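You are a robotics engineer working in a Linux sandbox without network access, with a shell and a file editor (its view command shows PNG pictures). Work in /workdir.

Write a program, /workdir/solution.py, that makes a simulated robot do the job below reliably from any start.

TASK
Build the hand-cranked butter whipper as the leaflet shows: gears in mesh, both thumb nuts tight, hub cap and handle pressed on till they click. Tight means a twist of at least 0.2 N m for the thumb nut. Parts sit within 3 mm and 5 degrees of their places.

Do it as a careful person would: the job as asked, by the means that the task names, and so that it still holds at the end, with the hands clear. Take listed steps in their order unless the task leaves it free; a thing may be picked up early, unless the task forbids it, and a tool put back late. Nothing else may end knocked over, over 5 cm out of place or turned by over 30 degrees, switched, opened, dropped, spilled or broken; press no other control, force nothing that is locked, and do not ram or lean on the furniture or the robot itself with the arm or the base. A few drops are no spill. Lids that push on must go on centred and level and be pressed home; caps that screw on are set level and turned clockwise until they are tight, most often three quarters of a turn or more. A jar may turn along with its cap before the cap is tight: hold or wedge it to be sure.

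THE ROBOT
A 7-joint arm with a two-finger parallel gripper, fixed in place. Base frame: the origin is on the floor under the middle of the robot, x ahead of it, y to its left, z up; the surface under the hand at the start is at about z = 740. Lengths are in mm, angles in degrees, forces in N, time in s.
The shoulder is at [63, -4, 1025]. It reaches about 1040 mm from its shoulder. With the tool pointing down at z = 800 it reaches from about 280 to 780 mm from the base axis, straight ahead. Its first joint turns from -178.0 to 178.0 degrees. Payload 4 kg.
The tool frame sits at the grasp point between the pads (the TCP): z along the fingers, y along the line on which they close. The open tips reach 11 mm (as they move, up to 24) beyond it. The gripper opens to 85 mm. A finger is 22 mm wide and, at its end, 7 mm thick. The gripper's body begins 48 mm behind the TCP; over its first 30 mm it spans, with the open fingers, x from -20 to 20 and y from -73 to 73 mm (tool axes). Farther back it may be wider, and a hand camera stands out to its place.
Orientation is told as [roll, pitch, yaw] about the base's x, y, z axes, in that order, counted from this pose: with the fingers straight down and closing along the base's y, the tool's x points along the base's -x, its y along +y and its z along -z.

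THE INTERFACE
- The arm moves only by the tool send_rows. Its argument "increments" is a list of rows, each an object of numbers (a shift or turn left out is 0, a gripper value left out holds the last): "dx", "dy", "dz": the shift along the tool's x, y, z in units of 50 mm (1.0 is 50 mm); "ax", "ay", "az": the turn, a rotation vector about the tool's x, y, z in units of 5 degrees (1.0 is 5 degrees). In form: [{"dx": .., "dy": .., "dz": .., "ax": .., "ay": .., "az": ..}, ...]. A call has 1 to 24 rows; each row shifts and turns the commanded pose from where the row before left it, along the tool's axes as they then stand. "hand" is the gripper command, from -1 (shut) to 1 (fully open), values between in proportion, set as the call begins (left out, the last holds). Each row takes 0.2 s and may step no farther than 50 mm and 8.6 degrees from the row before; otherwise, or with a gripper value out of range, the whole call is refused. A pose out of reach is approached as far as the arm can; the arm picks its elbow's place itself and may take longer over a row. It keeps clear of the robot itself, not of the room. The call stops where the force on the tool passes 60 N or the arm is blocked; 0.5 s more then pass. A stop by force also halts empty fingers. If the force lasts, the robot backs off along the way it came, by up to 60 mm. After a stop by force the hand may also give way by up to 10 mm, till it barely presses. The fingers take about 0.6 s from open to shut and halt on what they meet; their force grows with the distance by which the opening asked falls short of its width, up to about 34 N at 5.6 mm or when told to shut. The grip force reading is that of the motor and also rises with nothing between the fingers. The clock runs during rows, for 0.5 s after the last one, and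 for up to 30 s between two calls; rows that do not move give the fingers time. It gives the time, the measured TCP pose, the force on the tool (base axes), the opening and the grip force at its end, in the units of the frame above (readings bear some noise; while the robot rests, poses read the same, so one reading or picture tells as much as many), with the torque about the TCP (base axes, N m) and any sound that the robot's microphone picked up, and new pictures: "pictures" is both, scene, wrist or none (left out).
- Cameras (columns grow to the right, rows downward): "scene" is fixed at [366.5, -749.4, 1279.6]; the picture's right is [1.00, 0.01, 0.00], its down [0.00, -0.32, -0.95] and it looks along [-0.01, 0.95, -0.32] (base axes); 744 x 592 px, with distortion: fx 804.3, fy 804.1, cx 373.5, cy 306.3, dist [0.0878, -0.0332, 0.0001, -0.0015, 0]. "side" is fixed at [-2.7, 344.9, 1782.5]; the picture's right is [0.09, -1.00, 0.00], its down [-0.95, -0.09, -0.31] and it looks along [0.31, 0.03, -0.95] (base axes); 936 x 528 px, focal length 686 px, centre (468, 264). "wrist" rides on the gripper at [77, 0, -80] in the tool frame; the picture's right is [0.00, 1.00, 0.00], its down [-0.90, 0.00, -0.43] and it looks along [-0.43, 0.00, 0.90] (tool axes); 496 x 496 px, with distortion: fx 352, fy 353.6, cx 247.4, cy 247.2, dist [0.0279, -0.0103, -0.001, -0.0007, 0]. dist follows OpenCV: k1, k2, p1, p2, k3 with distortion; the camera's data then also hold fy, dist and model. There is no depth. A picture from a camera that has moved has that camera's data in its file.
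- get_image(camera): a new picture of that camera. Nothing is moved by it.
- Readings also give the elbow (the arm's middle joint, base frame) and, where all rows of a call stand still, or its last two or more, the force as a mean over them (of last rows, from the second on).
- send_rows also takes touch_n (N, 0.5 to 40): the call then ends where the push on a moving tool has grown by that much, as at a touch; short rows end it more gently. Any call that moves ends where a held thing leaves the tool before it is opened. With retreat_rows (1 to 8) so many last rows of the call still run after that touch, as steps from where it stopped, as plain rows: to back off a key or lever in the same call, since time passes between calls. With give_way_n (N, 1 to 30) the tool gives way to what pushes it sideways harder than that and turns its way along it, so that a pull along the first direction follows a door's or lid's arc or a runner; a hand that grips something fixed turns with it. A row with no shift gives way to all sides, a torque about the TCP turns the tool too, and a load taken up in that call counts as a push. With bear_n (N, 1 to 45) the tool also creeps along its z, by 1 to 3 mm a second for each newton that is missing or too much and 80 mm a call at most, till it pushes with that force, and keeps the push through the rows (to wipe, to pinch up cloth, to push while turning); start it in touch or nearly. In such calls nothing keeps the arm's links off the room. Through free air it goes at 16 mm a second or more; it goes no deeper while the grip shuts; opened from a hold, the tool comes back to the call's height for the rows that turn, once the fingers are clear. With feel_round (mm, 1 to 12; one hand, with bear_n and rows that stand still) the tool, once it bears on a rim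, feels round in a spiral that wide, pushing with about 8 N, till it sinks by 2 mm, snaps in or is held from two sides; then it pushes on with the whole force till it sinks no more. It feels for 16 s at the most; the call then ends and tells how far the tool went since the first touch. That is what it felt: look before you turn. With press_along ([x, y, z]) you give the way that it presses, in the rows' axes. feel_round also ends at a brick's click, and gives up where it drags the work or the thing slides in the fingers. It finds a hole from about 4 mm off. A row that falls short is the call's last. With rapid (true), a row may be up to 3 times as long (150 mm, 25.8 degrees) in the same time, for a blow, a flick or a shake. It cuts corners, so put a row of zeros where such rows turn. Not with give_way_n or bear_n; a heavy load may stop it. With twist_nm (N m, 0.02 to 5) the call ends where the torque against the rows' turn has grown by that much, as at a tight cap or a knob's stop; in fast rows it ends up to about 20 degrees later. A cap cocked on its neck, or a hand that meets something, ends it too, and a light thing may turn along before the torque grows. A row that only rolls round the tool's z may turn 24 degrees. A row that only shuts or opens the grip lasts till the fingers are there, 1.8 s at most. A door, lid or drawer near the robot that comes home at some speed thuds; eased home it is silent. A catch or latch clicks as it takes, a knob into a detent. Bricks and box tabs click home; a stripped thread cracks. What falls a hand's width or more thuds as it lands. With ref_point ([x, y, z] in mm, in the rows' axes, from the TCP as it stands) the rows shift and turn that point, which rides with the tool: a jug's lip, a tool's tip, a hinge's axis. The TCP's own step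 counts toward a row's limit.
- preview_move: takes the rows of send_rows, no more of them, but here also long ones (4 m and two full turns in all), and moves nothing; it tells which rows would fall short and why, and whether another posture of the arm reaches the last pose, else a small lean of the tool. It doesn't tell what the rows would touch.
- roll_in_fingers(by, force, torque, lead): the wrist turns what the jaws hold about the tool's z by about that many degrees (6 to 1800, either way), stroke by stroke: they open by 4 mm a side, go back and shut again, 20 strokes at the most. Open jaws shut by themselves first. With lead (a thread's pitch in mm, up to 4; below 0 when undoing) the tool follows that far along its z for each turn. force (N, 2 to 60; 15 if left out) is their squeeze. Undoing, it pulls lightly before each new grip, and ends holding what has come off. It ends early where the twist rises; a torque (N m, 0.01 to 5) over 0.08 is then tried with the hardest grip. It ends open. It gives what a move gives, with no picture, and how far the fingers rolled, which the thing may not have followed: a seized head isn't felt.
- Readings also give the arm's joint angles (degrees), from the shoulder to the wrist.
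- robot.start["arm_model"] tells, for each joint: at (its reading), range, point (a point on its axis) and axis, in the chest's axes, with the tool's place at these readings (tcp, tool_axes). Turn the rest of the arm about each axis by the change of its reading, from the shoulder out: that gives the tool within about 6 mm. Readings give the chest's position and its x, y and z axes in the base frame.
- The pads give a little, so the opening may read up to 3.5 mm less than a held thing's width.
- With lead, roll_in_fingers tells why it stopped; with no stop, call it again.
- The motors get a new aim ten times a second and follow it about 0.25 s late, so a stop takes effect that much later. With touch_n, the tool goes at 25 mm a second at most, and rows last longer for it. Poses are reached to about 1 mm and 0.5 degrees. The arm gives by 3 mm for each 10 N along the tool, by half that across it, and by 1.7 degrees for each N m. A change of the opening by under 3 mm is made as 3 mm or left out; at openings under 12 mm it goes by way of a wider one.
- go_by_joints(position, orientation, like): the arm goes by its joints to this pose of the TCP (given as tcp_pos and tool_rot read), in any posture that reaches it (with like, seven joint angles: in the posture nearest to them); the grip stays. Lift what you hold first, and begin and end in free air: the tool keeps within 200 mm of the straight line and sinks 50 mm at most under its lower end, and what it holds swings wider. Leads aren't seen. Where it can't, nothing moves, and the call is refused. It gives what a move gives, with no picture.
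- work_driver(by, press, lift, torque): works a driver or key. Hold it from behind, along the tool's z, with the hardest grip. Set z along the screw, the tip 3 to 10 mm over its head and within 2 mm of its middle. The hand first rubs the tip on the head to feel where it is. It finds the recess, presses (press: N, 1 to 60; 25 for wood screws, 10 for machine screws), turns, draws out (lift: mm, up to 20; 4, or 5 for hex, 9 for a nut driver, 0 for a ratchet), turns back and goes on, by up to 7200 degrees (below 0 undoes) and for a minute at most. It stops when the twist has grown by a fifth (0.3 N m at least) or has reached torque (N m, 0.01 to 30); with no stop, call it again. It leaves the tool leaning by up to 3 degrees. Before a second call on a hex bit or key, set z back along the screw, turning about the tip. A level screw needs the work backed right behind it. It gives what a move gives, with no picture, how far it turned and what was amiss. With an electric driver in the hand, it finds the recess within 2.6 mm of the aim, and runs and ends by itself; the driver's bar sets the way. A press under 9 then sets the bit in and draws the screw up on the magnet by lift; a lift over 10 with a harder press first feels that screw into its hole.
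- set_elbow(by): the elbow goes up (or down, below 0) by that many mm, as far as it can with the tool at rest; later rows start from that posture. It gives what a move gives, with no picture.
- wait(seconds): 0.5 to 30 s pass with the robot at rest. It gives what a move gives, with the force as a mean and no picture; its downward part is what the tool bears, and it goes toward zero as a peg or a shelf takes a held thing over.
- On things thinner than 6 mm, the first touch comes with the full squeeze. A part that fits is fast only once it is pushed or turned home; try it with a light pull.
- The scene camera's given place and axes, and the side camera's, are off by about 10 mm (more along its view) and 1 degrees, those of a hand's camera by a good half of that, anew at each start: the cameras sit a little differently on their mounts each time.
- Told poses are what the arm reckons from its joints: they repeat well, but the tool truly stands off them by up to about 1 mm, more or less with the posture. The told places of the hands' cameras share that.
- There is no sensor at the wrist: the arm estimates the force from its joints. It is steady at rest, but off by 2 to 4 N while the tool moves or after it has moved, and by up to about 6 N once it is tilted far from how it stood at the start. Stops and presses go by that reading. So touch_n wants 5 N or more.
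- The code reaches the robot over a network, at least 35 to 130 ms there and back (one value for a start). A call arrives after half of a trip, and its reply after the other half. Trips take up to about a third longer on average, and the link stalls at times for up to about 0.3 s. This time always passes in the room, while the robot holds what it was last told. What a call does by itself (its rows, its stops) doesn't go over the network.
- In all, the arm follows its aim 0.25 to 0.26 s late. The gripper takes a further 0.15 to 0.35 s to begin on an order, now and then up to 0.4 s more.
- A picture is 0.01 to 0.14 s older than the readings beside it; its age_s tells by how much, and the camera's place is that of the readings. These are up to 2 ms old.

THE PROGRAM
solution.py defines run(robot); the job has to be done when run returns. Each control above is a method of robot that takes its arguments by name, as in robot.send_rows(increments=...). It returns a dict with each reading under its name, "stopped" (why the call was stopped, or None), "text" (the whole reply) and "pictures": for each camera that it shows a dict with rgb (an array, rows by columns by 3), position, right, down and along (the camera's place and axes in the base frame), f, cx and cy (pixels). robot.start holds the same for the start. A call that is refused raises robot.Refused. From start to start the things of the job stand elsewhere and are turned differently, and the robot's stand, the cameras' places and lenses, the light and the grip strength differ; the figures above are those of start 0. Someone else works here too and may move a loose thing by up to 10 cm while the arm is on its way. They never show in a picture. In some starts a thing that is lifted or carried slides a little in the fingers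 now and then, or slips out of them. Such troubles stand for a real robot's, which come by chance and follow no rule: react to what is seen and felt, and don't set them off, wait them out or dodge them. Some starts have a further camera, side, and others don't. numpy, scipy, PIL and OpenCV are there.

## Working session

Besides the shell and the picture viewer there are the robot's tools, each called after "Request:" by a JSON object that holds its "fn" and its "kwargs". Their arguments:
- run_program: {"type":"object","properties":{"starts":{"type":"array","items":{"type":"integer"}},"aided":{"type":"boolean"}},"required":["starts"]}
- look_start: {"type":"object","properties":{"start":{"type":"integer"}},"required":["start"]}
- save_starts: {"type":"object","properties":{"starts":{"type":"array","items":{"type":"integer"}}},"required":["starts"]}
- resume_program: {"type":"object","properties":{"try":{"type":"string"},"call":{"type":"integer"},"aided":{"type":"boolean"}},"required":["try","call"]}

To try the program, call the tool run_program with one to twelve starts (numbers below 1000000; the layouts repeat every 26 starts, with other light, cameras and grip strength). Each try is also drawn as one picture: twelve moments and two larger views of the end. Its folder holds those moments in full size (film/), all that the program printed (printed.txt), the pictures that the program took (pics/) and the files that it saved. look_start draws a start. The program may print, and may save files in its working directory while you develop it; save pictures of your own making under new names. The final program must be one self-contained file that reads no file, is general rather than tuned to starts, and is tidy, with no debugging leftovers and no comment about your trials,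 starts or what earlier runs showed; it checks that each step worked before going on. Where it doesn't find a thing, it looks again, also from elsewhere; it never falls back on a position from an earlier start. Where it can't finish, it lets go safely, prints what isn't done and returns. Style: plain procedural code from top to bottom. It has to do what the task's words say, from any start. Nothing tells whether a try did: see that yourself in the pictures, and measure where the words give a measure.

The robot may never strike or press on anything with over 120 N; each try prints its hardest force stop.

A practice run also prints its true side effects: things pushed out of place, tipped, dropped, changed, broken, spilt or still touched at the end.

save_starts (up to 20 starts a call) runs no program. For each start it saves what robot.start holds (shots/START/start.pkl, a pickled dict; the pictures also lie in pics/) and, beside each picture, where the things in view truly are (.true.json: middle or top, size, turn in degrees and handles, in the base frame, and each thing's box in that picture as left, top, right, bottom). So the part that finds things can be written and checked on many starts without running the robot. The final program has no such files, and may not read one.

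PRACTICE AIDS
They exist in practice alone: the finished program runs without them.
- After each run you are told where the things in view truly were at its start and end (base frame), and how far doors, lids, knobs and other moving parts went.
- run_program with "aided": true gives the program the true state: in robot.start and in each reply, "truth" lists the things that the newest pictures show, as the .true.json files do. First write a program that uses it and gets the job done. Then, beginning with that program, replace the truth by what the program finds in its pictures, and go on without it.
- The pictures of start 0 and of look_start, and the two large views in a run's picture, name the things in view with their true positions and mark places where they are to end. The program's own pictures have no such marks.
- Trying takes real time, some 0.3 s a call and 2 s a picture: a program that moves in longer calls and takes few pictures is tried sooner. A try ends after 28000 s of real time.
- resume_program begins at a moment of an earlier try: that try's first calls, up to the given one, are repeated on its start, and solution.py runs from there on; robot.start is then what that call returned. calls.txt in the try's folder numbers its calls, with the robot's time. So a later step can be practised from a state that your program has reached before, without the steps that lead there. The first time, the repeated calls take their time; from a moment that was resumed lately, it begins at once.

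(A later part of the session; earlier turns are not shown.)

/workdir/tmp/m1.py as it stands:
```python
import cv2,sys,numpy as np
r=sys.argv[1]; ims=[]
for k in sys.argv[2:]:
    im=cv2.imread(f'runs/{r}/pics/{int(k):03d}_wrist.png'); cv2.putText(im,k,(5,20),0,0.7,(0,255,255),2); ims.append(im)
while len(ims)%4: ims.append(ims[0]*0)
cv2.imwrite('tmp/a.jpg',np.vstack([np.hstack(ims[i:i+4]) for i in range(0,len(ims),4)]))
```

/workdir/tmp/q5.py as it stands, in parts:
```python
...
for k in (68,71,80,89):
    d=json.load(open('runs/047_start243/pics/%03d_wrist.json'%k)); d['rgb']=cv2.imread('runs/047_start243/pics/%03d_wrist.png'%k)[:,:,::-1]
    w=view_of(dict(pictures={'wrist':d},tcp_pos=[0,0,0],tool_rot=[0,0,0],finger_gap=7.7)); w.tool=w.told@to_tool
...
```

Request:
{"fn": "run_program", "kwargs": {"starts": [250,251,252,253,254,255,256,257]}}

```text
start 250: the program ran to its end; ended at 804 s after 344 calls; force stops 0; side effects: none; picture: runs/049_start250/film.png
truly, at the start (base frame, mm): whipper base middle [357.0, 526.0, 807.0], turned -43.0 degrees; whipper bowl middle [174.0, 469.0, 775.0], turned -70.0 degrees; geared lid middle [165.0, 782.0, 772.0], turned 70.0 degrees; bridge bar middle [543.0, 267.0, 755.0], turned 48.0 degrees; wire beater middle [299.0, 707.0, 780.0], turned 132.0 degrees; brass pinion middle [307.0, 423.0, 745.0], turned 25.0 degrees; blue double gear middle [544.0, 498.0, 751.0], turned 27.0 degrees; red crank gear middle [396.0, 640.0, 767.0], turned 38.0 degrees; crank arm middle [464.0, 355.0, 753.0], turned -90.0 degrees; black spacer sleeve middle [566.0, 416.0, 753.0], turned 121.0 degrees; black spacer sleeve middle [612.0, 384.0, 753.0], turned -59.0 degrees; thumb nut middle [414.0, 217.0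, 746.0], turned -50.0 degrees; thumb nut middle [484.0, 458.0, 746.0], turned 79.0 degrees; black hub cap middle [340.0, 321.0, 746.0], turned 55.0 degrees; wooden crank handle middle [667.0, 477.0, 753.0], turned 145.0 degrees; lid rest middle [165.0, 782.0, 746.0], turned -20.0 degrees
truly, at the end (base frame, mm): whipper base middle [357.0, 526.0, 807.0], turned -43.0 degrees; whipper bowl middle [357.0, 526.0, 789.0], turned -54.0 degrees; geared lid middle [358.0, 526.0, 844.0], turned 137.0 degrees; bridge bar middle [358.0, 526.0, 859.0], turned 137.0 degrees; wire beater middle [357.0, 522.0, 800.0], turned 89.0 degrees; brass pinion middle [358.0, 526.0, 835.0], turned -30.0 degrees; blue double gear middle [329.0, 503.0, 842.0], turned 38.0 degrees; red crank gear middle [340.0, 542.0, 870.0], turned 17.0 degrees; crank arm middle [322.0, 559.0, 890.0], turned 137.0 degrees; black spacer sleeve middle [308.0, 572.0, 843.0], turned -134.0 degrees; black spacer sleeve middle [408.0, 480.0, 843.0], turned -44.0 degrees; thumb nut middle [407.0, 479.0, 868.0], turned -48.0 degrees; thumb nut middle [307.0, 572.0, 868.0], turned 97.0 degrees; black hub cap middle [339.0, 543.0, 896.0], turned 72.0 degrees; wooden crank handle middle [301.0, 578.0, 903.0], turned -153.0 degrees; whipper leaflet middle [528.0, 726.0, 873.0], turned -44.0 degrees

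start 251: the program ran to its end; ended at 936 s after 396 calls; force stops 0; side effects: none; picture: runs/049_start251/film.png
truly, at the start (base frame, mm): whipper base middle [289.0, 488.0, 807.0], turned -47.0 degrees; whipper bowl middle [21.0, 582.0, 775.0], turned -76.0 degrees; geared lid middle [97.0, 782.0, 772.0], turned 39.0 degrees; bridge bar middle [490.0, 297.0, 755.0], turned 40.0 degrees; wire beater middle [147.0, 641.0, 780.0], turned 123.0 degrees; brass pinion middle [282.0, 351.0, 745.0], turned 114.0 degrees; blue double gear middle [482.0, 421.0, 751.0], turned -7.0 degrees; red crank gear middle [331.0, 622.0, 767.0], turned 167.0 degrees; crank arm middle [132.0, 447.0, 753.0], turned -144.0 degrees; black spacer sleeve middle [385.0, 143.0, 753.0], turned -12.0 degrees; black spacer sleeve middle [435.0, 503.0, 753.0], turned -143.0 degrees; thumb nut middle [296.0, 263.0, 746.0], turned -13.0 degrees; thumb nut middle [174.0, 370.0, 746.0], turned 152.0 degrees; black hub cap middle [392.0, 296.0, 746.0], turned -8.0 degrees; wooden crank handle middle [439.0, 337.0, 753.0], turned -92.0 degrees; bar rest middle [490.0, 297.0, 746.0], turned -50.0 degrees
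truly, at the end (base frame, mm): whipper base middle [288.0, 488.0, 807.0], turned -46.0 degrees; whipper bowl middle [288.0, 489.0, 789.0], turned -92.0 degrees; geared lid middle [288.0, 488.0, 844.0], turned -46.0 degrees; bridge bar middle [288.0, 488.0, 859.0], turned -47.0 degrees; wire beater middle [289.0, 484.0, 800.0], turned 104.0 degrees; brass pinion middle [288.0, 488.0, 835.0], turned -136.0 degrees; blue double gear middle [317.0, 509.0, 842.0], turned 8.0 degrees; red crank gear middle [305.0, 471.0, 870.0], turned 131.0 degrees; crank arm middle [321.0, 452.0, 890.0], turned -48.0 degrees; black spacer sleeve middle [241.0, 537.0, 843.0], turned 47.0 degrees; black spacer sleeve middle [334.0, 439.0, 843.0], turned -67.0 degrees; thumb nut middle [335.0, 439.0, 868.0], turned -10.0 degrees; thumb nut middle [241.0, 538.0, 868.0], turned 125.0 degrees; black hub cap middle [305.0, 470.0, 897.0], turned 7.0 degrees; wooden crank handle middle [339.0, 431.0, 903.0], turned -14.0 degrees; bar rest middle [490.0, 297.0, 746.0], turned -50.0 degrees
bowl: it is no longer where it was

start 252: the program ran to its end; ended at 937 s after 370 calls; force stops 0; side effects: none; picture: runs/049_start252/film.png
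truly, at the start (base frame, mm): whipper base middle [339.0, 589.0, 807.0], turned 26.0 degrees; whipper bowl middle [132.0, 624.0, 775.0], turned -45.0 degrees; geared lid middle [101.0, 821.0, 772.0], turned 11.0 degrees; bridge bar middle [566.0, 356.0, 755.0], turned 47.0 degrees; wire beater middle [259.0, 720.0, 780.0], turned 81.0 degrees; brass pinion middle [653.0, 331.0, 745.0], turned 162.0 degrees; blue double gear middle [372.0, 282.0, 751.0], turned 10.0 degrees; red crank gear middle [415.0, 413.0, 767.0], turned -48.0 degrees; crank arm middle [227.0, 435.0, 753.0], turned 23.0 degrees; black spacer sleeve middle [313.0, 420.0, 753.0], turned 1.0 degrees; black spacer sleeve middle [276.0, 318.0, 753.0], turned 179.0 degrees; thumb nut middle [309.0, 358.0, 746.0], turned -20.0 degrees; thumb nut middle [512.0, 545.0, 746.0], turned 47.0 degrees; black hub cap middle [450.0, 347.0, 746.0], turned 50.0 degrees; wooden crank handle middle [166.0, 492.0, 753.0], turned -63.0 degrees; copper onion dome middle [541.0, 152.0, 780.0], turned -45.0 degrees
truly, at the end (base frame, mm): whipper base middle [339.0, 589.0, 807.0], turned 26.0 degrees; whipper bowl middle [338.0, 589.0, 789.0], turned -60.0 degrees; geared lid middle [339.0, 589.0, 844.0], turned -154.0 degrees; bridge bar middle [340.0, 589.0, 859.0], turned -154.0 degrees; wire beater middle [336.0, 585.0, 800.0], turned 60.0 degrees; brass pinion middle [338.0, 589.0, 835.0], turned 119.0 degrees; blue double gear middle [350.0, 555.0, 842.0], turned 54.0 degrees; red crank gear middle [318.0, 579.0, 870.0], turned -33.0 degrees; crank arm middle [296.0, 568.0, 891.0], turned -154.0 degrees; black spacer sleeve middle [400.0, 619.0, 843.0], turned 0.0 degrees; black spacer sleeve middle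 [278.0, 559.0, 843.0], turned 148.0 degrees; thumb nut middle [278.0, 559.0, 868.0], turned -34.0 degrees; thumb nut middle [400.0, 619.0, 868.0], turned -3.0 degrees; black hub cap middle [317.0, 578.0, 896.0], turned 63.0 degrees; wooden crank handle middle [271.0, 556.0, 904.0], turned -160.0 degrees; whipper leaflet middle [493.0, 756.0, 873.0], turned -45.0 degrees
nut: it is no longer where it was

start 253: the program ran to its end; ended at 878 s after 345 calls; force stops 0; side effects: none; picture: runs/049_start253/film.png
truly, at the start (base frame, mm): whipper base middle [293.0, 472.0, 807.0], turned -48.0 degrees; whipper bowl middle [53.0, 511.0, 775.0], turned -131.0 degrees; geared lid middle [46.0, 690.0, 771.0], turned -132.0 degrees; bridge bar middle [538.0, 267.0, 755.0], turned 39.0 degrees; wire beater middle [161.0, 611.0, 780.0], turned 17.0 degrees; brass pinion middle [374.0, 172.0, 745.0], turned 32.0 degrees; blue double gear middle [424.0, 307.0, 751.0], turned -35.0 degrees; red crank gear middle [608.0, 226.0, 767.0], turned 41.0 degrees; crank arm middle [220.0, 335.0, 753.0], turned -77.0 degrees; black spacer sleeve middle [489.0, 355.0, 753.0], turned 40.0 degrees; black spacer sleeve middle [307.0, 335.0, 753.0], turned 48.0 degrees; thumb nut middle [381.0, 366.0, 746.0], turned 65.0 degrees; thumb nut middle [541.0, 373.0, 746.0], turned -155.0 degrees; black hub cap middle [480.0, 406.0, 746.0], turned 140.0 degrees; wooden crank handle middle [410.0, 535.0, 753.0], turned 24.0 degrees; copper onion dome middle [541.0, 81.0, 780.0], turned -45.0 degrees
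truly, at the end (base frame, mm): whipper base middle [293.0, 472.0, 807.0], turned -47.0 degrees; whipper bowl middle [294.0, 473.0, 789.0], turned -144.0 degrees; geared lid middle [294.0, 472.0, 844.0], turned 133.0 degrees; bridge bar middle [294.0, 472.0, 859.0], turned 133.0 degrees; wire beater middle [290.0, 474.0, 800.0], turned -15.0 degrees; brass pinion middle [294.0, 472.0, 835.0], turned 165.0 degrees; blue double gear middle [265.0, 452.0, 842.0], turned -25.0 degrees; red crank gear middle [278.0, 490.0, 870.0], turned 131.0 degrees; crank arm middle [261.0, 509.0, 890.0], turned 131.0 degrees; black spacer sleeve middle [340.0, 422.0, 843.0], turned 56.0 degrees; black spacer sleeve middle [248.0, 522.0, 843.0], turned 153.0 degrees; thumb nut middle [247.0, 522.0, 868.0], turned 46.0 degrees; thumb nut middle [339.0, 422.0, 868.0], turned -168.0 degrees; black hub cap middle [277.0, 491.0, 896.0], turned 168.0 degrees; wooden crank handle middle [243.0, 529.0, 903.0], turned 163.0 degrees; whipper leaflet middle [431.0, 716.0, 873.0], turned -43.0 degrees
beater: it is no longer where it was

start 254: the program ran to its end; ended at 839 s after 337 calls; force stops 0; side effects: none; picture: runs/049_start254/film.png
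truly, at the start (base frame, mm): whipper base middle [388.0, 520.0, 807.0], turned -43.0 degrees; whipper bowl middle [169.0, 606.0, 775.0], turned 71.0 degrees; geared lid middle [235.0, 830.0, 767.0], turned -98.0 degrees; bridge bar middle [683.0, 323.0, 755.0], turned 33.0 degrees; wire beater middle [384.0, 701.0, 780.0], turned 78.0 degrees; brass pinion middle [594.0, 179.0, 745.0], turned -54.0 degrees; blue double gear middle [514.0, 343.0, 751.0], turned -36.0 degrees; red crank gear middle [554.0, 457.0, 767.0], turned -47.0 degrees; crank arm middle [273.0, 454.0, 753.0], turned 2.0 degrees; black spacer sleeve middle [354.0, 412.0, 753.0], turned -81.0 degrees; black spacer sleeve middle [432.0, 264.0, 753.0], turned 26.0 degrees; thumb nut middle [478.0, 409.0, 746.0], turned 106.0 degrees; thumb nut middle [561.0, 218.0, 746.0], turned -169.0 degrees; black hub cap middle [628.0, 356.0, 746.0], turned -85.0 degrees; wooden crank handle middle [400.0, 303.0, 753.0], turned -64.0 degrees; copper onion dome middle [647.0, 117.0, 780.0], turned -45.0 degrees
truly, at the end (base frame, mm): whipper base middle [389.0, 519.0, 807.0], turned -43.0 degrees; whipper bowl middle [388.0, 520.0, 789.0], turned 87.0 degrees; geared lid middle [389.0, 520.0, 844.0], turned 137.0 degrees; bridge bar middle [389.0, 520.0, 859.0], turned 137.0 degrees; wire beater middle [386.0, 517.0, 800.0], turned 59.0 degrees; brass pinion middle [389.0, 521.0, 835.0], turned -61.0 degrees; blue double gear middle [361.0, 497.0, 842.0], turned -23.0 degrees; red crank gear middle [371.0, 536.0, 870.0], turned -44.0 degrees; crank arm middle [353.0, 553.0, 890.0], turned 136.0 degrees; black spacer sleeve middle [339.0, 566.0, 843.0], turned -5.0 degrees; black spacer sleeve middle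 [439.0, 473.0, 843.0], turned 57.0 degrees; thumb nut middle [339.0, 566.0, 868.0], turned 97.0 degrees; thumb nut middle [438.0, 473.0, 868.0], turned -177.0 degrees; black hub cap middle [370.0, 537.0, 896.0], turned -54.0 degrees; wooden crank handle middle [333.0, 572.0, 903.0], turned -134.0 degrees; whipper leaflet middle [619.0, 707.0, 873.0], turned -44.0 degrees

start 255: the program ran to its end; ended at 853 s after 343 calls; force stops 0; side effects: none; picture: runs/049_start255/film.png
truly, at the start (base frame, mm): whipper base middle [600.0, 275.0, 807.0], turned -90.0 degrees; whipper bowl middle [469.0, 377.0, 775.0], turned -9.0 degrees; geared lid middle [564.0, 580.0, 772.0], turned -2.0 degrees; bridge bar middle [630.0, -40.0, 755.0], turned -11.0 degrees; wire beater middle [709.0, 409.0, 780.0], turned -180.0 degrees; brass pinion middle [615.0, 138.0, 745.0], turned 154.0 degrees; blue double gear middle [448.0, 156.0, 751.0], turned 70.0 degrees; red crank gear middle [718.0, 203.0, 767.0], turned 31.0 degrees; crank arm middle [495.0, 246.0, 753.0], turned -124.0 degrees; black spacer sleeve middle [741.0, 52.0, 753.0], turned 171.0 degrees; black spacer sleeve middle [607.0, 76.0, 753.0], turned -139.0 degrees; thumb nut middle [625.0, -136.0, 746.0], turned 114.0 degrees; thumb nut middle [509.0, -13.0, 746.0], turned 77.0 degrees; black hub cap middle [427.0, 274.0, 746.0], turned -46.0 degrees; wooden crank handle middle [641.0, 427.0, 753.0], turned -67.0 degrees
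truly, at the end (base frame, mm): whipper base middle [600.0, 275.0, 807.0], turned -90.0 degrees; whipper bowl middle [599.0, 275.0, 789.0], turned -9.0 degrees; geared lid middle [600.0, 275.0, 844.0], turned -90.0 degrees; bridge bar middle [600.0, 275.0, 859.0], turned -90.0 degrees; wire beater middle [603.0, 273.0, 800.0], turned 150.0 degrees; brass pinion middle [599.0, 276.0, 835.0], turned -149.0 degrees; blue double gear middle [635.0, 270.0, 842.0], turned 52.0 degrees; red crank gear middle [600.0, 252.0, 870.0], turned 88.0 degrees; crank arm middle [599.0, 228.0, 891.0], turned -91.0 degrees; black spacer sleeve middle [600.0, 208.0, 843.0], turned -84.0 degrees; black spacer sleeve middle [600.0, 343.0, 843.0], turned -109.0 degrees; thumb nut middle [600.0, 343.0, 868.0], turned 132.0 degrees; thumb nut middle [600.0, 207.0, 868.0], turned 77.0 degrees; black hub cap middle [600.0, 253.0, 897.0], turned -45.0 degrees; wooden crank handle middle [599.0, 201.0, 903.0], turned -87.0 degrees; whipper leaflet middle [877.0, 275.0, 873.0], turned -90.0 degrees
beater: it slipped out of the fingers

start 256: the program ran to its end; ended at 1093 s after 450 calls; force stops 0; side effects: none; picture: runs/049_start256/film.png
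truly, at the start (base frame, mm): whipper base middle [380.0, 609.0, 807.0], turned -133.0 degrees; whipper bowl middle [91.0, 632.0, 775.0], turned 40.0 degrees; geared lid middle [216.0, 745.0, 772.0], turned -131.0 degrees; bridge bar middle [731.0, 360.0, 755.0], turned 27.0 degrees; wire beater middle [183.0, 559.0, 780.0], turned 33.0 degrees; brass pinion middle [379.0, 405.0, 745.0], turned 172.0 degrees; blue double gear middle [332.0, 350.0, 751.0], turned -4.0 degrees; red crank gear middle [554.0, 431.0, 767.0], turned -123.0 degrees; crank arm middle [538.0, 253.0, 753.0], turned -53.0 degrees; black spacer sleeve middle [288.0, 427.0, 753.0], turned 25.0 degrees; black spacer sleeve middle [644.0, 288.0, 753.0], turned -57.0 degrees; thumb nut middle [416.0, 277.0, 746.0], turned 111.0 degrees; thumb nut middle [541.0, 138.0, 746.0], turned -70.0 degrees; black hub cap middle [330.0, 480.0, 746.0], turned -118.0 degrees; wooden crank handle middle [412.0, 474.0, 753.0], turned -133.0 degrees; copper onion dome middle [647.0, 117.0, 780.0], turned -45.0 degrees
truly, at the end (base frame, mm): whipper base middle [380.0, 610.0, 807.0], turned -134.0 degrees; whipper bowl middle [380.0, 611.0, 789.0], turned 7.0 degrees; geared lid middle [380.0, 610.0, 844.0], turned -134.0 degrees; bridge bar middle [380.0, 610.0, 859.0], turned -134.0 degrees; wire beater middle [375.0, 610.0, 800.0], turned 15.0 degrees; brass pinion middle [379.0, 611.0, 835.0], turned -164.0 degrees; blue double gear middle [402.0, 582.0, 842.0], turned 71.0 degrees; red crank gear middle [363.0, 593.0, 870.0], turned -136.0 degrees; crank arm middle [345.0, 576.0, 890.0], turned -136.0 degrees; black spacer sleeve middle [333.0, 561.0, 843.0], turned -5.0 degrees; black spacer sleeve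 middle [427.0, 659.0, 843.0], turned -27.0 degrees; thumb nut middle [333.0, 560.0, 868.0], turned 100.0 degrees; thumb nut middle [427.0, 659.0, 868.0], turned -79.0 degrees; black hub cap middle [362.0, 593.0, 896.0], turned -103.0 degrees; wooden crank handle middle [325.0, 557.0, 903.0], turned 165.0 degrees; whipper leaflet middle [592.0, 707.0, 873.0], turned -41.0 degrees
blue gear: it has moved from between the fingers

start 257: the program ran to its end; ended at 1159 s after 434 calls; force stops 0; side effects: none; picture: runs/049_start257/film.png
truly, at the start (base frame, mm): whipper base middle [366.0, 459.0, 807.0], turned 38.0 degrees; whipper bowl middle [158.0, 495.0, 775.0], turned -54.0 degrees; geared lid middle [151.0, 688.0, 772.0], turned 55.0 degrees; bridge bar middle [690.0, 413.0, 755.0], turned 78.0 degrees; wire beater middle [315.0, 634.0, 780.0], turned -51.0 degrees; brass pinion middle [487.0, 175.0, 745.0], turned -117.0 degrees; blue double gear middle [230.0, 382.0, 751.0], turned -159.0 degrees; red crank gear middle [482.0, 350.0, 767.0], turned 3.0 degrees; crank arm middle [417.0, 298.0, 753.0], turned -28.0 degrees; black spacer sleeve middle [527.0, 116.0, 753.0], turned -32.0 degrees; black spacer sleeve middle [564.0, 145.0, 753.0], turned -71.0 degrees; thumb nut middle [713.0, 244.0, 746.0], turned -94.0 degrees; thumb nut middle [631.0, 209.0, 746.0], turned -53.0 degrees; black hub cap middle [576.0, 249.0, 746.0], turned 147.0 degrees; wooden crank handle middle [413.0, 597.0, 753.0], turned -103.0 degrees; copper onion dome middle [612.0, 81.0, 780.0], turned -45.0 degrees
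truly, at the end (base frame, mm): whipper base middle [365.0, 458.0, 807.0], turned 38.0 degrees; whipper bowl middle [366.0, 459.0, 789.0], turned -85.0 degrees; geared lid middle [366.0, 459.0, 844.0], turned 38.0 degrees; bridge bar middle [366.0, 458.0, 859.0], turned 38.0 degrees; wire beater middle [364.0, 463.0, 800.0], turned -61.0 degrees; brass pinion middle [366.0, 459.0, 835.0], turned -66.0 degrees; blue double gear middle [348.0, 490.0, 842.0], turned -122.0 degrees; red crank gear middle [384.0, 473.0, 870.0], turned 34.0 degrees; crank arm middle [409.0, 360.0, 753.0], turned 3.0 degrees; black spacer sleeve middle [312.0, 416.0, 843.0], turned -2.0 degrees; black spacer sleeve middle [419.0, 500.0, 843.0], turned -46.0 degrees; thumb nut middle [419.0, 500.0, 868.0], turned -61.0 degrees; thumb nut middle [312.0, 416.0, 868.0], turned -40.0 degrees; black hub cap middle [576.0, 249.0, 746.0], turned 147.0 degrees; wooden crank handle middle [413.0, 597.0, 753.0], turned -103.0 degrees; lid rest middle [151.0, 688.0, 746.0], turned -35.0 degrees
pinion: it has moved from between the fingers
sleeve: it slipped out of the fingers
crank: it slipped out of the fingers
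crank: the fingers did not close on it
crank: the fingers have no room round it
crank: the fingers have no room round it
crank: the fingers have no room round it
crank: the fingers have no room round it
Stopped (the crank is nowhere to be seen). Not done: crank, cap, handle
```

```bash
cd /workdir && cmp solution.py tmp/final_049.py && echo same; ls runs/049_start257/pics | grep wrist.png | sed 's/_wrist.png//' | tail -100 | tr '\n' ' '; echo; tail -130 runs/049_start257/calls.txt | tr '\n' ';' | sed 's/ s send_rows//g'
```

```text
same
265 268 270 272 277 353 354 357 359 360 364 365 366 367 369 372 379 381 387 388 390 391 396 397 398 399 405 406 407 408 409 410 411 412 413 414 415 416 417 419 420 421 422 423 424 425 426 427 428 429 430 431 432 433 434 435 436 437 438 439 440 441 442 448 449 450 451 452 454 455 456 457 458 459 460 461 462 463 464 465 466 467 468 469 470 471 472 474 475 476 477 478 479 480 481 482 483 484 485 486 
305 754.7;306 755.7;307 757.2;308 758.8;309 763.1;310 768.3;311 769.4;312 772.2;313 773.2;314 774.4;315 775.8;316 778.2;317 779.4;318 781.4;319 784.6;320 786.6;321 788.3;322 790.4;323 810.0;324 811.8;325 814.4;326 817.1;327 818.1;328 819.6;329 820.7;330 823.9;331 825.5;332 831.7 s go_by_joints;333 833.3;334 844.9;335 846.6;336 855.6;337 857.8;338 860.5;339 861.9;340 864.9;341 866.6;342 868.6;343 870.0;344 871.5;345 888.5;346 891.1;347 892.3;348 895.3;349 897.0;350 899.1;351 900.5;352 902.1;353 921.8;354 924.5;355 925.7;356 928.6;357 930.4;358 932.4;359 933.8;360 935.4;361 945.2;362 948.0;363 951.1;364 954.1;365 958.7;366 966.1;367 967.8;368 969.4;369 971.0;370 972.6;371 974.2;372 976.1;373 977.7;374 979.3;375 981.1;376 982.7;377 984.3;378 986.0;379 987.6;380 1000.7;381 1002.3;382 1003.9;383 1005.5;384 1007.2;385 1008.9;386 1010.7;387 1012.3;388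 1014.0;389 1015.8;390 1017.5;391 1019.1;392 1020.9;393 1022.6;394 1055.4;395 1058.1;396 1059.3;397 1062.3;398 1064.1;399 1066.3;400 1067.7;401 1069.1;402 1078.7;403 1081.7;404 1084.7;405 1087.7;406 1092.3;407 1101.3;408 1103.0;409 1104.6;410 1106.2;411 1107.8;412 1109.4;413 1111.2;414 1113.0;415 1114.8;416 1116.4;417 1118.0;418 1119.6;419 1121.4;420 1123.2;421 1137.3;422 1138.9;423 1140.5;424 1142.1;425 1143.8;426 1145.6;427 1147.4;428 1149.2;429 1150.9;430 1152.5;431 1154.2;432 1155.8;433 1157.6;434 1159.2;
```

View /workdir/runs/049_start257/film.png

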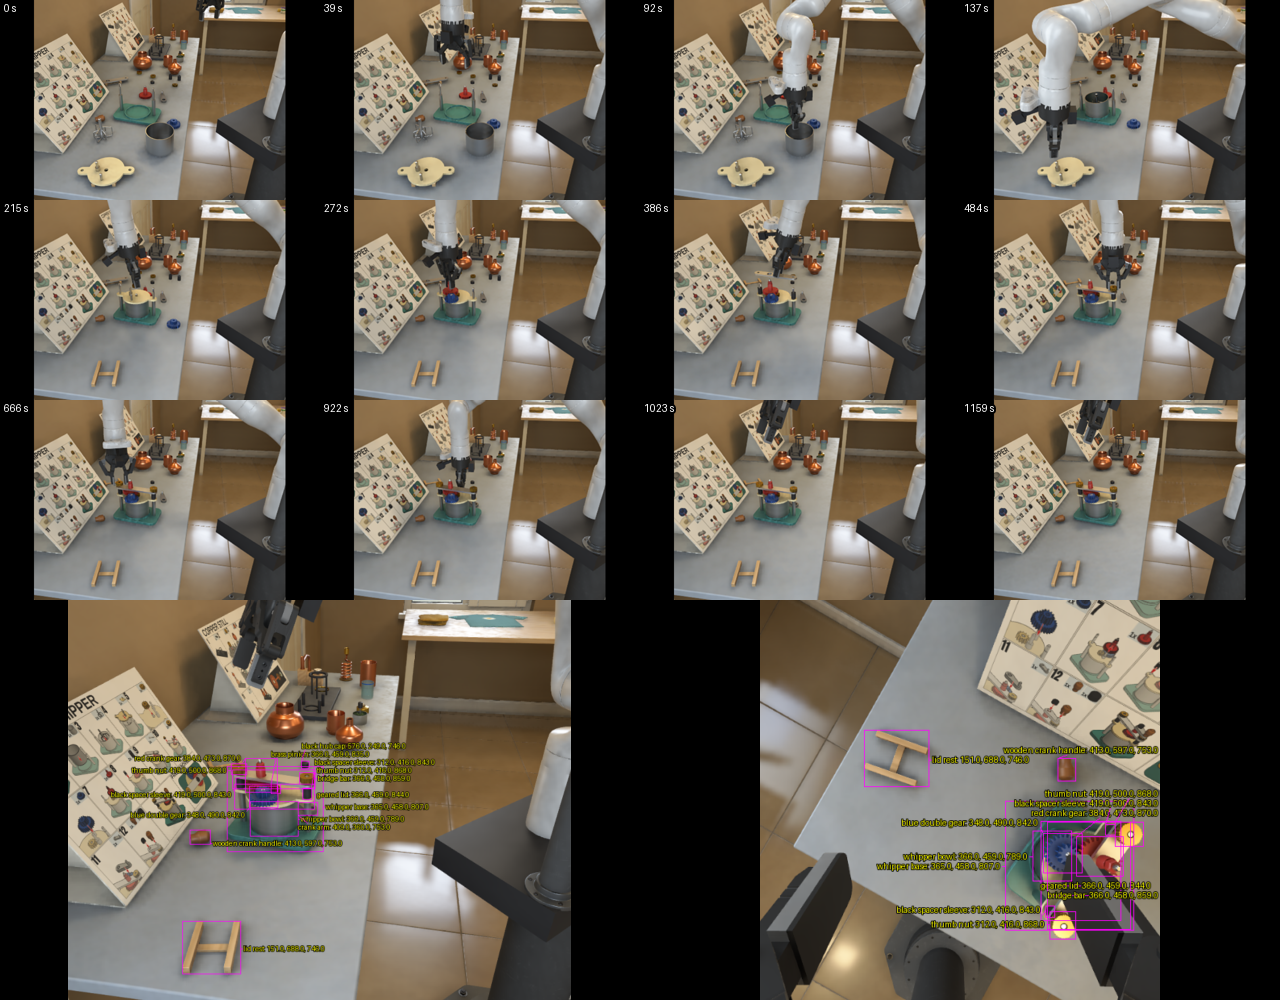

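```bash
cd /workdir && cmp solution.py tmp/final_049.py && cat runs/049_start257/printed.txt && python tmp/m1.py 049_start257 354 357 359 360 364 365 366 367 369 372 379 381 387 388 390 391 && tail -60 runs/049_start257/calls.txt | cut -c1-220
```

```text
pinion: it has moved from between the fingers
sleeve: it slipped out of the fingers
crank: it slipped out of the fingers
crank: the fingers did not close on it
crank: the fingers have no room round it
crank: the fingers have no room round it
crank: the fingers have no room round it
crank: the fingers have no room round it
Stopped (the crank is nowhere to be seen). Not done: crank, cap, handle
375 981.1 s send_rows
376 982.7 s send_rows
377 984.3 s send_rows
378 986.0 s send_rows
379 987.6 s send_rows
380 1000.7 s send_rows
381 1002.3 s send_rows
382 1003.9 s send_rows
383 1005.5 s send_rows
384 1007.2 s send_rows
385 1008.9 s send_rows
386 1010.7 s send_rows
387 1012.3 s send_rows
388 1014.0 s send_rows
389 1015.8 s send_rows
390 1017.5 s send_rows
391 1019.1 s send_rows
392 1020.9 s send_rows
393 1022.6 s send_rows
394 1055.4 s send_rows
395 1058.1 s send_rows
396 1059.3 s send_rows
397 1062.3 s send_rows
398 1064.1 s send_rows
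399 1066.3 s send_rows
400 1067.7 s send_rows
401 1069.1 s send_rows
402 1078.7 s send_rows
403 1081.7 s send_rows
404 1084.7 s send_rows
405 1087.7 s send_rows
406 1092.3 s send_rows
407 1101.3 s send_rows
408 1103.0 s send_rows
409 1104.6 s send_rows
410 1106.2 s send_rows
411 1107.8 s send_rows
412 1109.4 s send_rows
413 1111.2 s send_rows
414 1113.0 s send_rows
415 1114.8 s send_rows
416 1116.4 s send_rows
417 1118.0 s send_rows
418 1119.6 s send_rows
419 1121.4 s send_rows
420 1123.2 s send_rows
421 1137.3 s send_rows
422 1138.9 s send_rows
423 1140.5 s send_rows
424 1142.1 s send_rows
425 1143.8 s send_rows
426 1145.6 s send_rows
427 1147.4 s send_rows
428 1149.2 s send_rows
429 1150.9 s send_rows
430 1152.5 s send_rows
431 1154.2 s send_rows
432 1155.8 s send_rows
433 1157.6 s send_rows
434 1159.2 s send_rows
```

View /workdir/tmp/a.jpg

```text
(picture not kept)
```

```bash
cd /workdir && cat src/80_taking.py
```

```text
# ---------------------------------------------------------------- taking a part

def screens(thing):
    """The shapes and poses of the other things that may hide part of this one."""
    near = [other for other in all_but(thing) if other is S.held or apart(other.pose, thing.pose) < 130]
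    return [(SHAPES[other.name], other.pose) for other in near if other.name != 'leaflet' and not other.lost]


def lower(goal, force=6.0, beyond=3.0):
    """Goes straight down to the goal and a little beyond, up to a touch. Returns how far above the goal it ends."""
    above = at_level(goal, S.aim)
    send(line(S.aim, above) + line(above, raised(goal, -beyond), 4), touch_n=force)
    return S.tool[2, 3] - goal[2, 3]


def go_up():
    height = overhead(S.aim)[2, 3] - S.aim[2, 3]
    if height > 1:
        send(upwards(height))


def loose_parts(name):
    """The parts of that name that still lie on the table, after a search for those whose place is unknown."""
    for thing in [thing for thing in S.things if thing.lost]:
        S.tried_in_vain.append(thing.pose)
        if not search(thing.name, thing):
            raise Missing(f'the {thing.name} is nowhere to be seen')
    found = [thing for thing in S.things if thing.name == name and not thing.built] or search(name)
    if not found:
        raise Missing(f'the {name} is nowhere to be seen')
    return found


def settle_either_way_up(thing, view):
    """Fits a part that looks much the same on its head as on its foot."""
    poses = sorted([thing.pose, thing.pose @ at(z=height_of(thing.name)) @ turn(x=180)], key=tilt_of)
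    on_foot, on_head = [settle(thing.name, pose, [view], screens(thing)) for pose in poses]
    dbg('  way up', on_foot[1], on_head[1], agreement(thing.name + ' foot', on_head[0], [view]))
    return on_head if agreement(thing.name + ' foot', on_head[0], [view]) > 0.22 else on_foot


def confirm(thing, view):
    """Corrects a loose part's pose from a close view, or finds that it is gone."""
    expected = thing.pose
    if thing.name + ' foot' in SHAPES and abs(expected[2, 2]) > 0.7:
        pose, share = settle_either_way_up(thing, view)
    else:
        pose, share = settle(thing.name, expected, [view], screens(thing))
    dbg('  confirm', thing.name, view.index, share, (pose - thing.pose)[:3, 3], wrap(yaw_of(pose) - yaw_of(thing.pose)))
    if share < 0.36 or share < 0.5 and not coloured_like(thing.name, pose, [view]):
        raise Trouble('it is no longer where it was')
    thing.pose, thing.lost = pose, False
    if abs(tilt_of(pose) - tilt_of(expected)) > 90:
        raise Trouble('it stands the other way up')


def shove(thing):
    """Slides a part that the fingers cannot get round out into the open."""
    way = choose_shove(thing)
    if way:
        send(route(raised(way[0], ABOVE_PART)), 0)
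        if lower(way[0], 7, 0) < 4:
            send(line(S.aim, way[1], 5), touch_n=10)
            send(line(S.aim, way[0], 10)[:1])


def approach(plan):
    """Brings the open fingers over a loose part and looks at it. Returns the plan, made anew for what it shows."""
    for _ in range(3):
        above = raised(plan.thing.pose @ plan.grasp, ABOVE_PART)
        dbg(plan.thing.name, 'plan', plan.cost, above[:3, 3], 'lean', 180 - tilt_of(above), 'rolls', arm_for(above).roll, arm_for(plan.seat @ plan.grasp).roll)
        plan.thing.lost = True  # until the picture shows it
        if strain(plan.thing.pose @ plan.grasp, ABOVE_PART) > 550:
            raise Trouble('it seems to lie out of reach')
        if plan.crowded >= CLASH:
            shove(plan.thing)
            raise Trouble('the fingers have no room round it')
        way = route(above)
        if plan.crowded > 20:  # there is little room, so the hand feels its way down
            send(way[:-2], open_gap(plan.width))
            if not send(straight_to(above, 8), touch_n=12):
                raise shun(above, 'the hand has no room over it')
            way = []
        confirm(plan.thing, look(way, open_gap(plan.width)))
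        plan = choose_grasp(plan.thing, plan.seats, plan.rise, hovering=True)
        change = inv(above) @ raised(plan.thing.pose @ plan.grasp, ABOVE_PART)
        if norm(change[:3, 3]) < 16 and norm(rotvec(change)) < 20:
            break
    return plan


def pick_up(plan):
    """Takes and lifts a part. Returns the seat that suits the grasp."""
    plan = approach(plan)
    thing, expected = plan.thing, plan.thing.pose
    goal = expected @ plan.grasp
    send(straight_to(raised(goal, ABOVE_PART - 5)))
    for force in (7, 12):  # a leaning hand may feel a light touch where there is none
        left = lower(goal, force, 0)
        view = look()
        pose, share = fit(thing.name, expected, [view], [1.5, 1.5, 0.3, 0, 0, 2], screens(thing), COARSE)
        dbg('  around', view.index, 'left', left, share, (pose - expected)[:3, 3], (view.tool - goal)[:3, 3])
        if apart(pose, expected) > 2.5 or share < 0.3:
            thing.lost = share < 0.15 or has_tumbled(thing.name, expected)
            raise Trouble('it has moved from between the fingers')
        if left < 2.5:
            break
    else:
        thing.lost = has_tumbled(thing.name, expected)
        raise shun(goal, 'the fingers did not get round it')
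    set_gap(0)
    if abs(S.reply['finger_gap'] - plan.width) > 2.5:
        raise shun(goal, 'the fingers did not close on it')
    off_centre = (inv(view.tool) @ pose @ plan.frame)[1, 3]
    thing.grip, thing.frame = at(y=-off_centre) @ inv(view.tool) @ pose, plan.frame
    thing.gap, thing.home, thing.share, S.held = S.reply['finger_gap'], pose, share, thing
    check_grip(look(upwards(35)), [1, 0.7, 0.3, 0.7, 1.5, 2])
    return plan.seat


SLIDES = [at(), at(z=-3), at(z=-7), at(4), at(-4), turn(y=7), turn(y=-7)]


def check_grip(view, spreads=(0.5, 0.3, 0.3, 0.4, 0.7, 1)):
    """Measures how the held part sits in the fingers; it may have slid."""
    thing = S.held
    expected = view.tool @ thing.grip
    pivot = expected @ thing.frame @ at(z=6)
    pose, share = fit(thing.name, expected, [view], spreads, pivot=pivot)
    if share < 0.88 * thing.share:
        guesses = [pivot @ slide @ inv(pivot) @ expected for slide in SLIDES]
        slid, better = best_of(fit(thing.name, guess, [view], [3, 0.5, 3, 1, 5, 4], (), COARSE, pivot)
                               for guess in guesses)
        dbg('  slid?', share, better, (inv(pivot) @ slid @ inv(expected) @ pivot)[:3, 3], rotvec(inv(pivot) @ slid @ inv(expected) @ pivot))
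        if better > share + 0.14:
            pose, share = slid, better
    dbg('  grip', view.index, share, (inv(pivot) @ pose @ inv(expected) @ pivot)[:3, 3], rotvec(inv(pivot) @ pose @ inv(expected) @ pivot), 'gap', view.gap)
    thing.pose, thing.grip, thing.share = pose, inv(view.tool) @ pose, share


def let_go():
    """Stops pressing, opens the fingers a little and takes the hand up."""
    gap, S.held = loose_gap(S.reply['finger_gap']), None
    send([at_level(S.aim, S.tool)], gap)
    go_up()


def put_down(pose):
    """Sets the held part down on the table."""
    thing = S.held
    check_grip(look(carrying(raised(pose @ inv(thing.grip), 25))))
    if lower(pose @ inv(thing.grip), beyond=5) > 5:
        lower(pose @ inv(thing.grip), 11, 5)
    thing.pose = pose
    let_go()


def find_free_spot():
    """The middle of a free stretch of the table within easy reach."""
    free = vacant(S.free_table) & ~footprint('base', S.base.pose, 40)
    room = np.minimum(cv2.distanceTransform(np.uint8(free), cv2.DIST_L2, 5) * CELL, 100)
    out = (map_cells() - SHOULDER[:2]) @ [1, 1j]
    merit = room - np.abs(np.abs(out) - 560) / 6 - np.abs(np.angle(out, deg=True) - 30) / 4
    dbg('  free spot', map_cells().reshape(-1, 2)[merit.argmax()], room.ravel()[merit.argmax()])
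    return map_cells().reshape(-1, 2)[merit.argmax()]


def stopovers(plan):
    """Poses on a free stretch of the table, each with the cost of taking the part from there to its seat."""
    name, spot = plan.thing.name, find_free_spot()
    twins = [SimpleNamespace(name=name, pose=at(*spot, TABLE, yaw) @ stance)
             for stance in KINDS[name].stances if stance is not ON_REST for yaw in range(0, 360, 30)]
    return [(twin.pose, choose_grasp(twin, plan.seats, plan.rise).cost) for twin in twins]


def turn_over(thing):
    """Lets a part that has tumbled down on a free stretch of the table, as nearly upright as the hand can."""
    S.free_spot = find_free_spot()
    plan = choose_grasp(thing, None, 25)
    dbg('  turn over', thing.name, plan.cost, tilt_of(thing.pose), '->', tilt_of(plan.seat), 'leans', 180 - tilt_of(thing.pose @ plan.grasp), 180 - tilt_of(plan.seat @ plan.grasp))
    put_down(pick_up(plan))
    thing.lost = not search(thing.name, thing)


def fetch(name, seats, rise):
    """Takes a part so that it can go to one of the seats, setting it down on the way if no single grasp will do."""
    for _ in range(4):
        parts = [thing for thing in loose_parts(name) if not has_tumbled(name, thing.pose)]
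        if parts:
            break
        turn_over(loose_parts(name)[0])
    else:
        raise Trouble('it does not stay upright')
    plan = min([choose_grasp(thing, seats, rise) for thing in parts], key=lambda plan: plan.cost)
    if plan.cost > 150:
        detour = choose_grasp(plan.thing, stopovers(plan), 25)
        dbg('  detour', plan.cost, detour.cost)
        if detour.cost < plan.cost - 30:
            put_down(pick_up(detour))
            plan = choose_grasp(plan.thing, seats, rise)
    return pick_up(plan)
```

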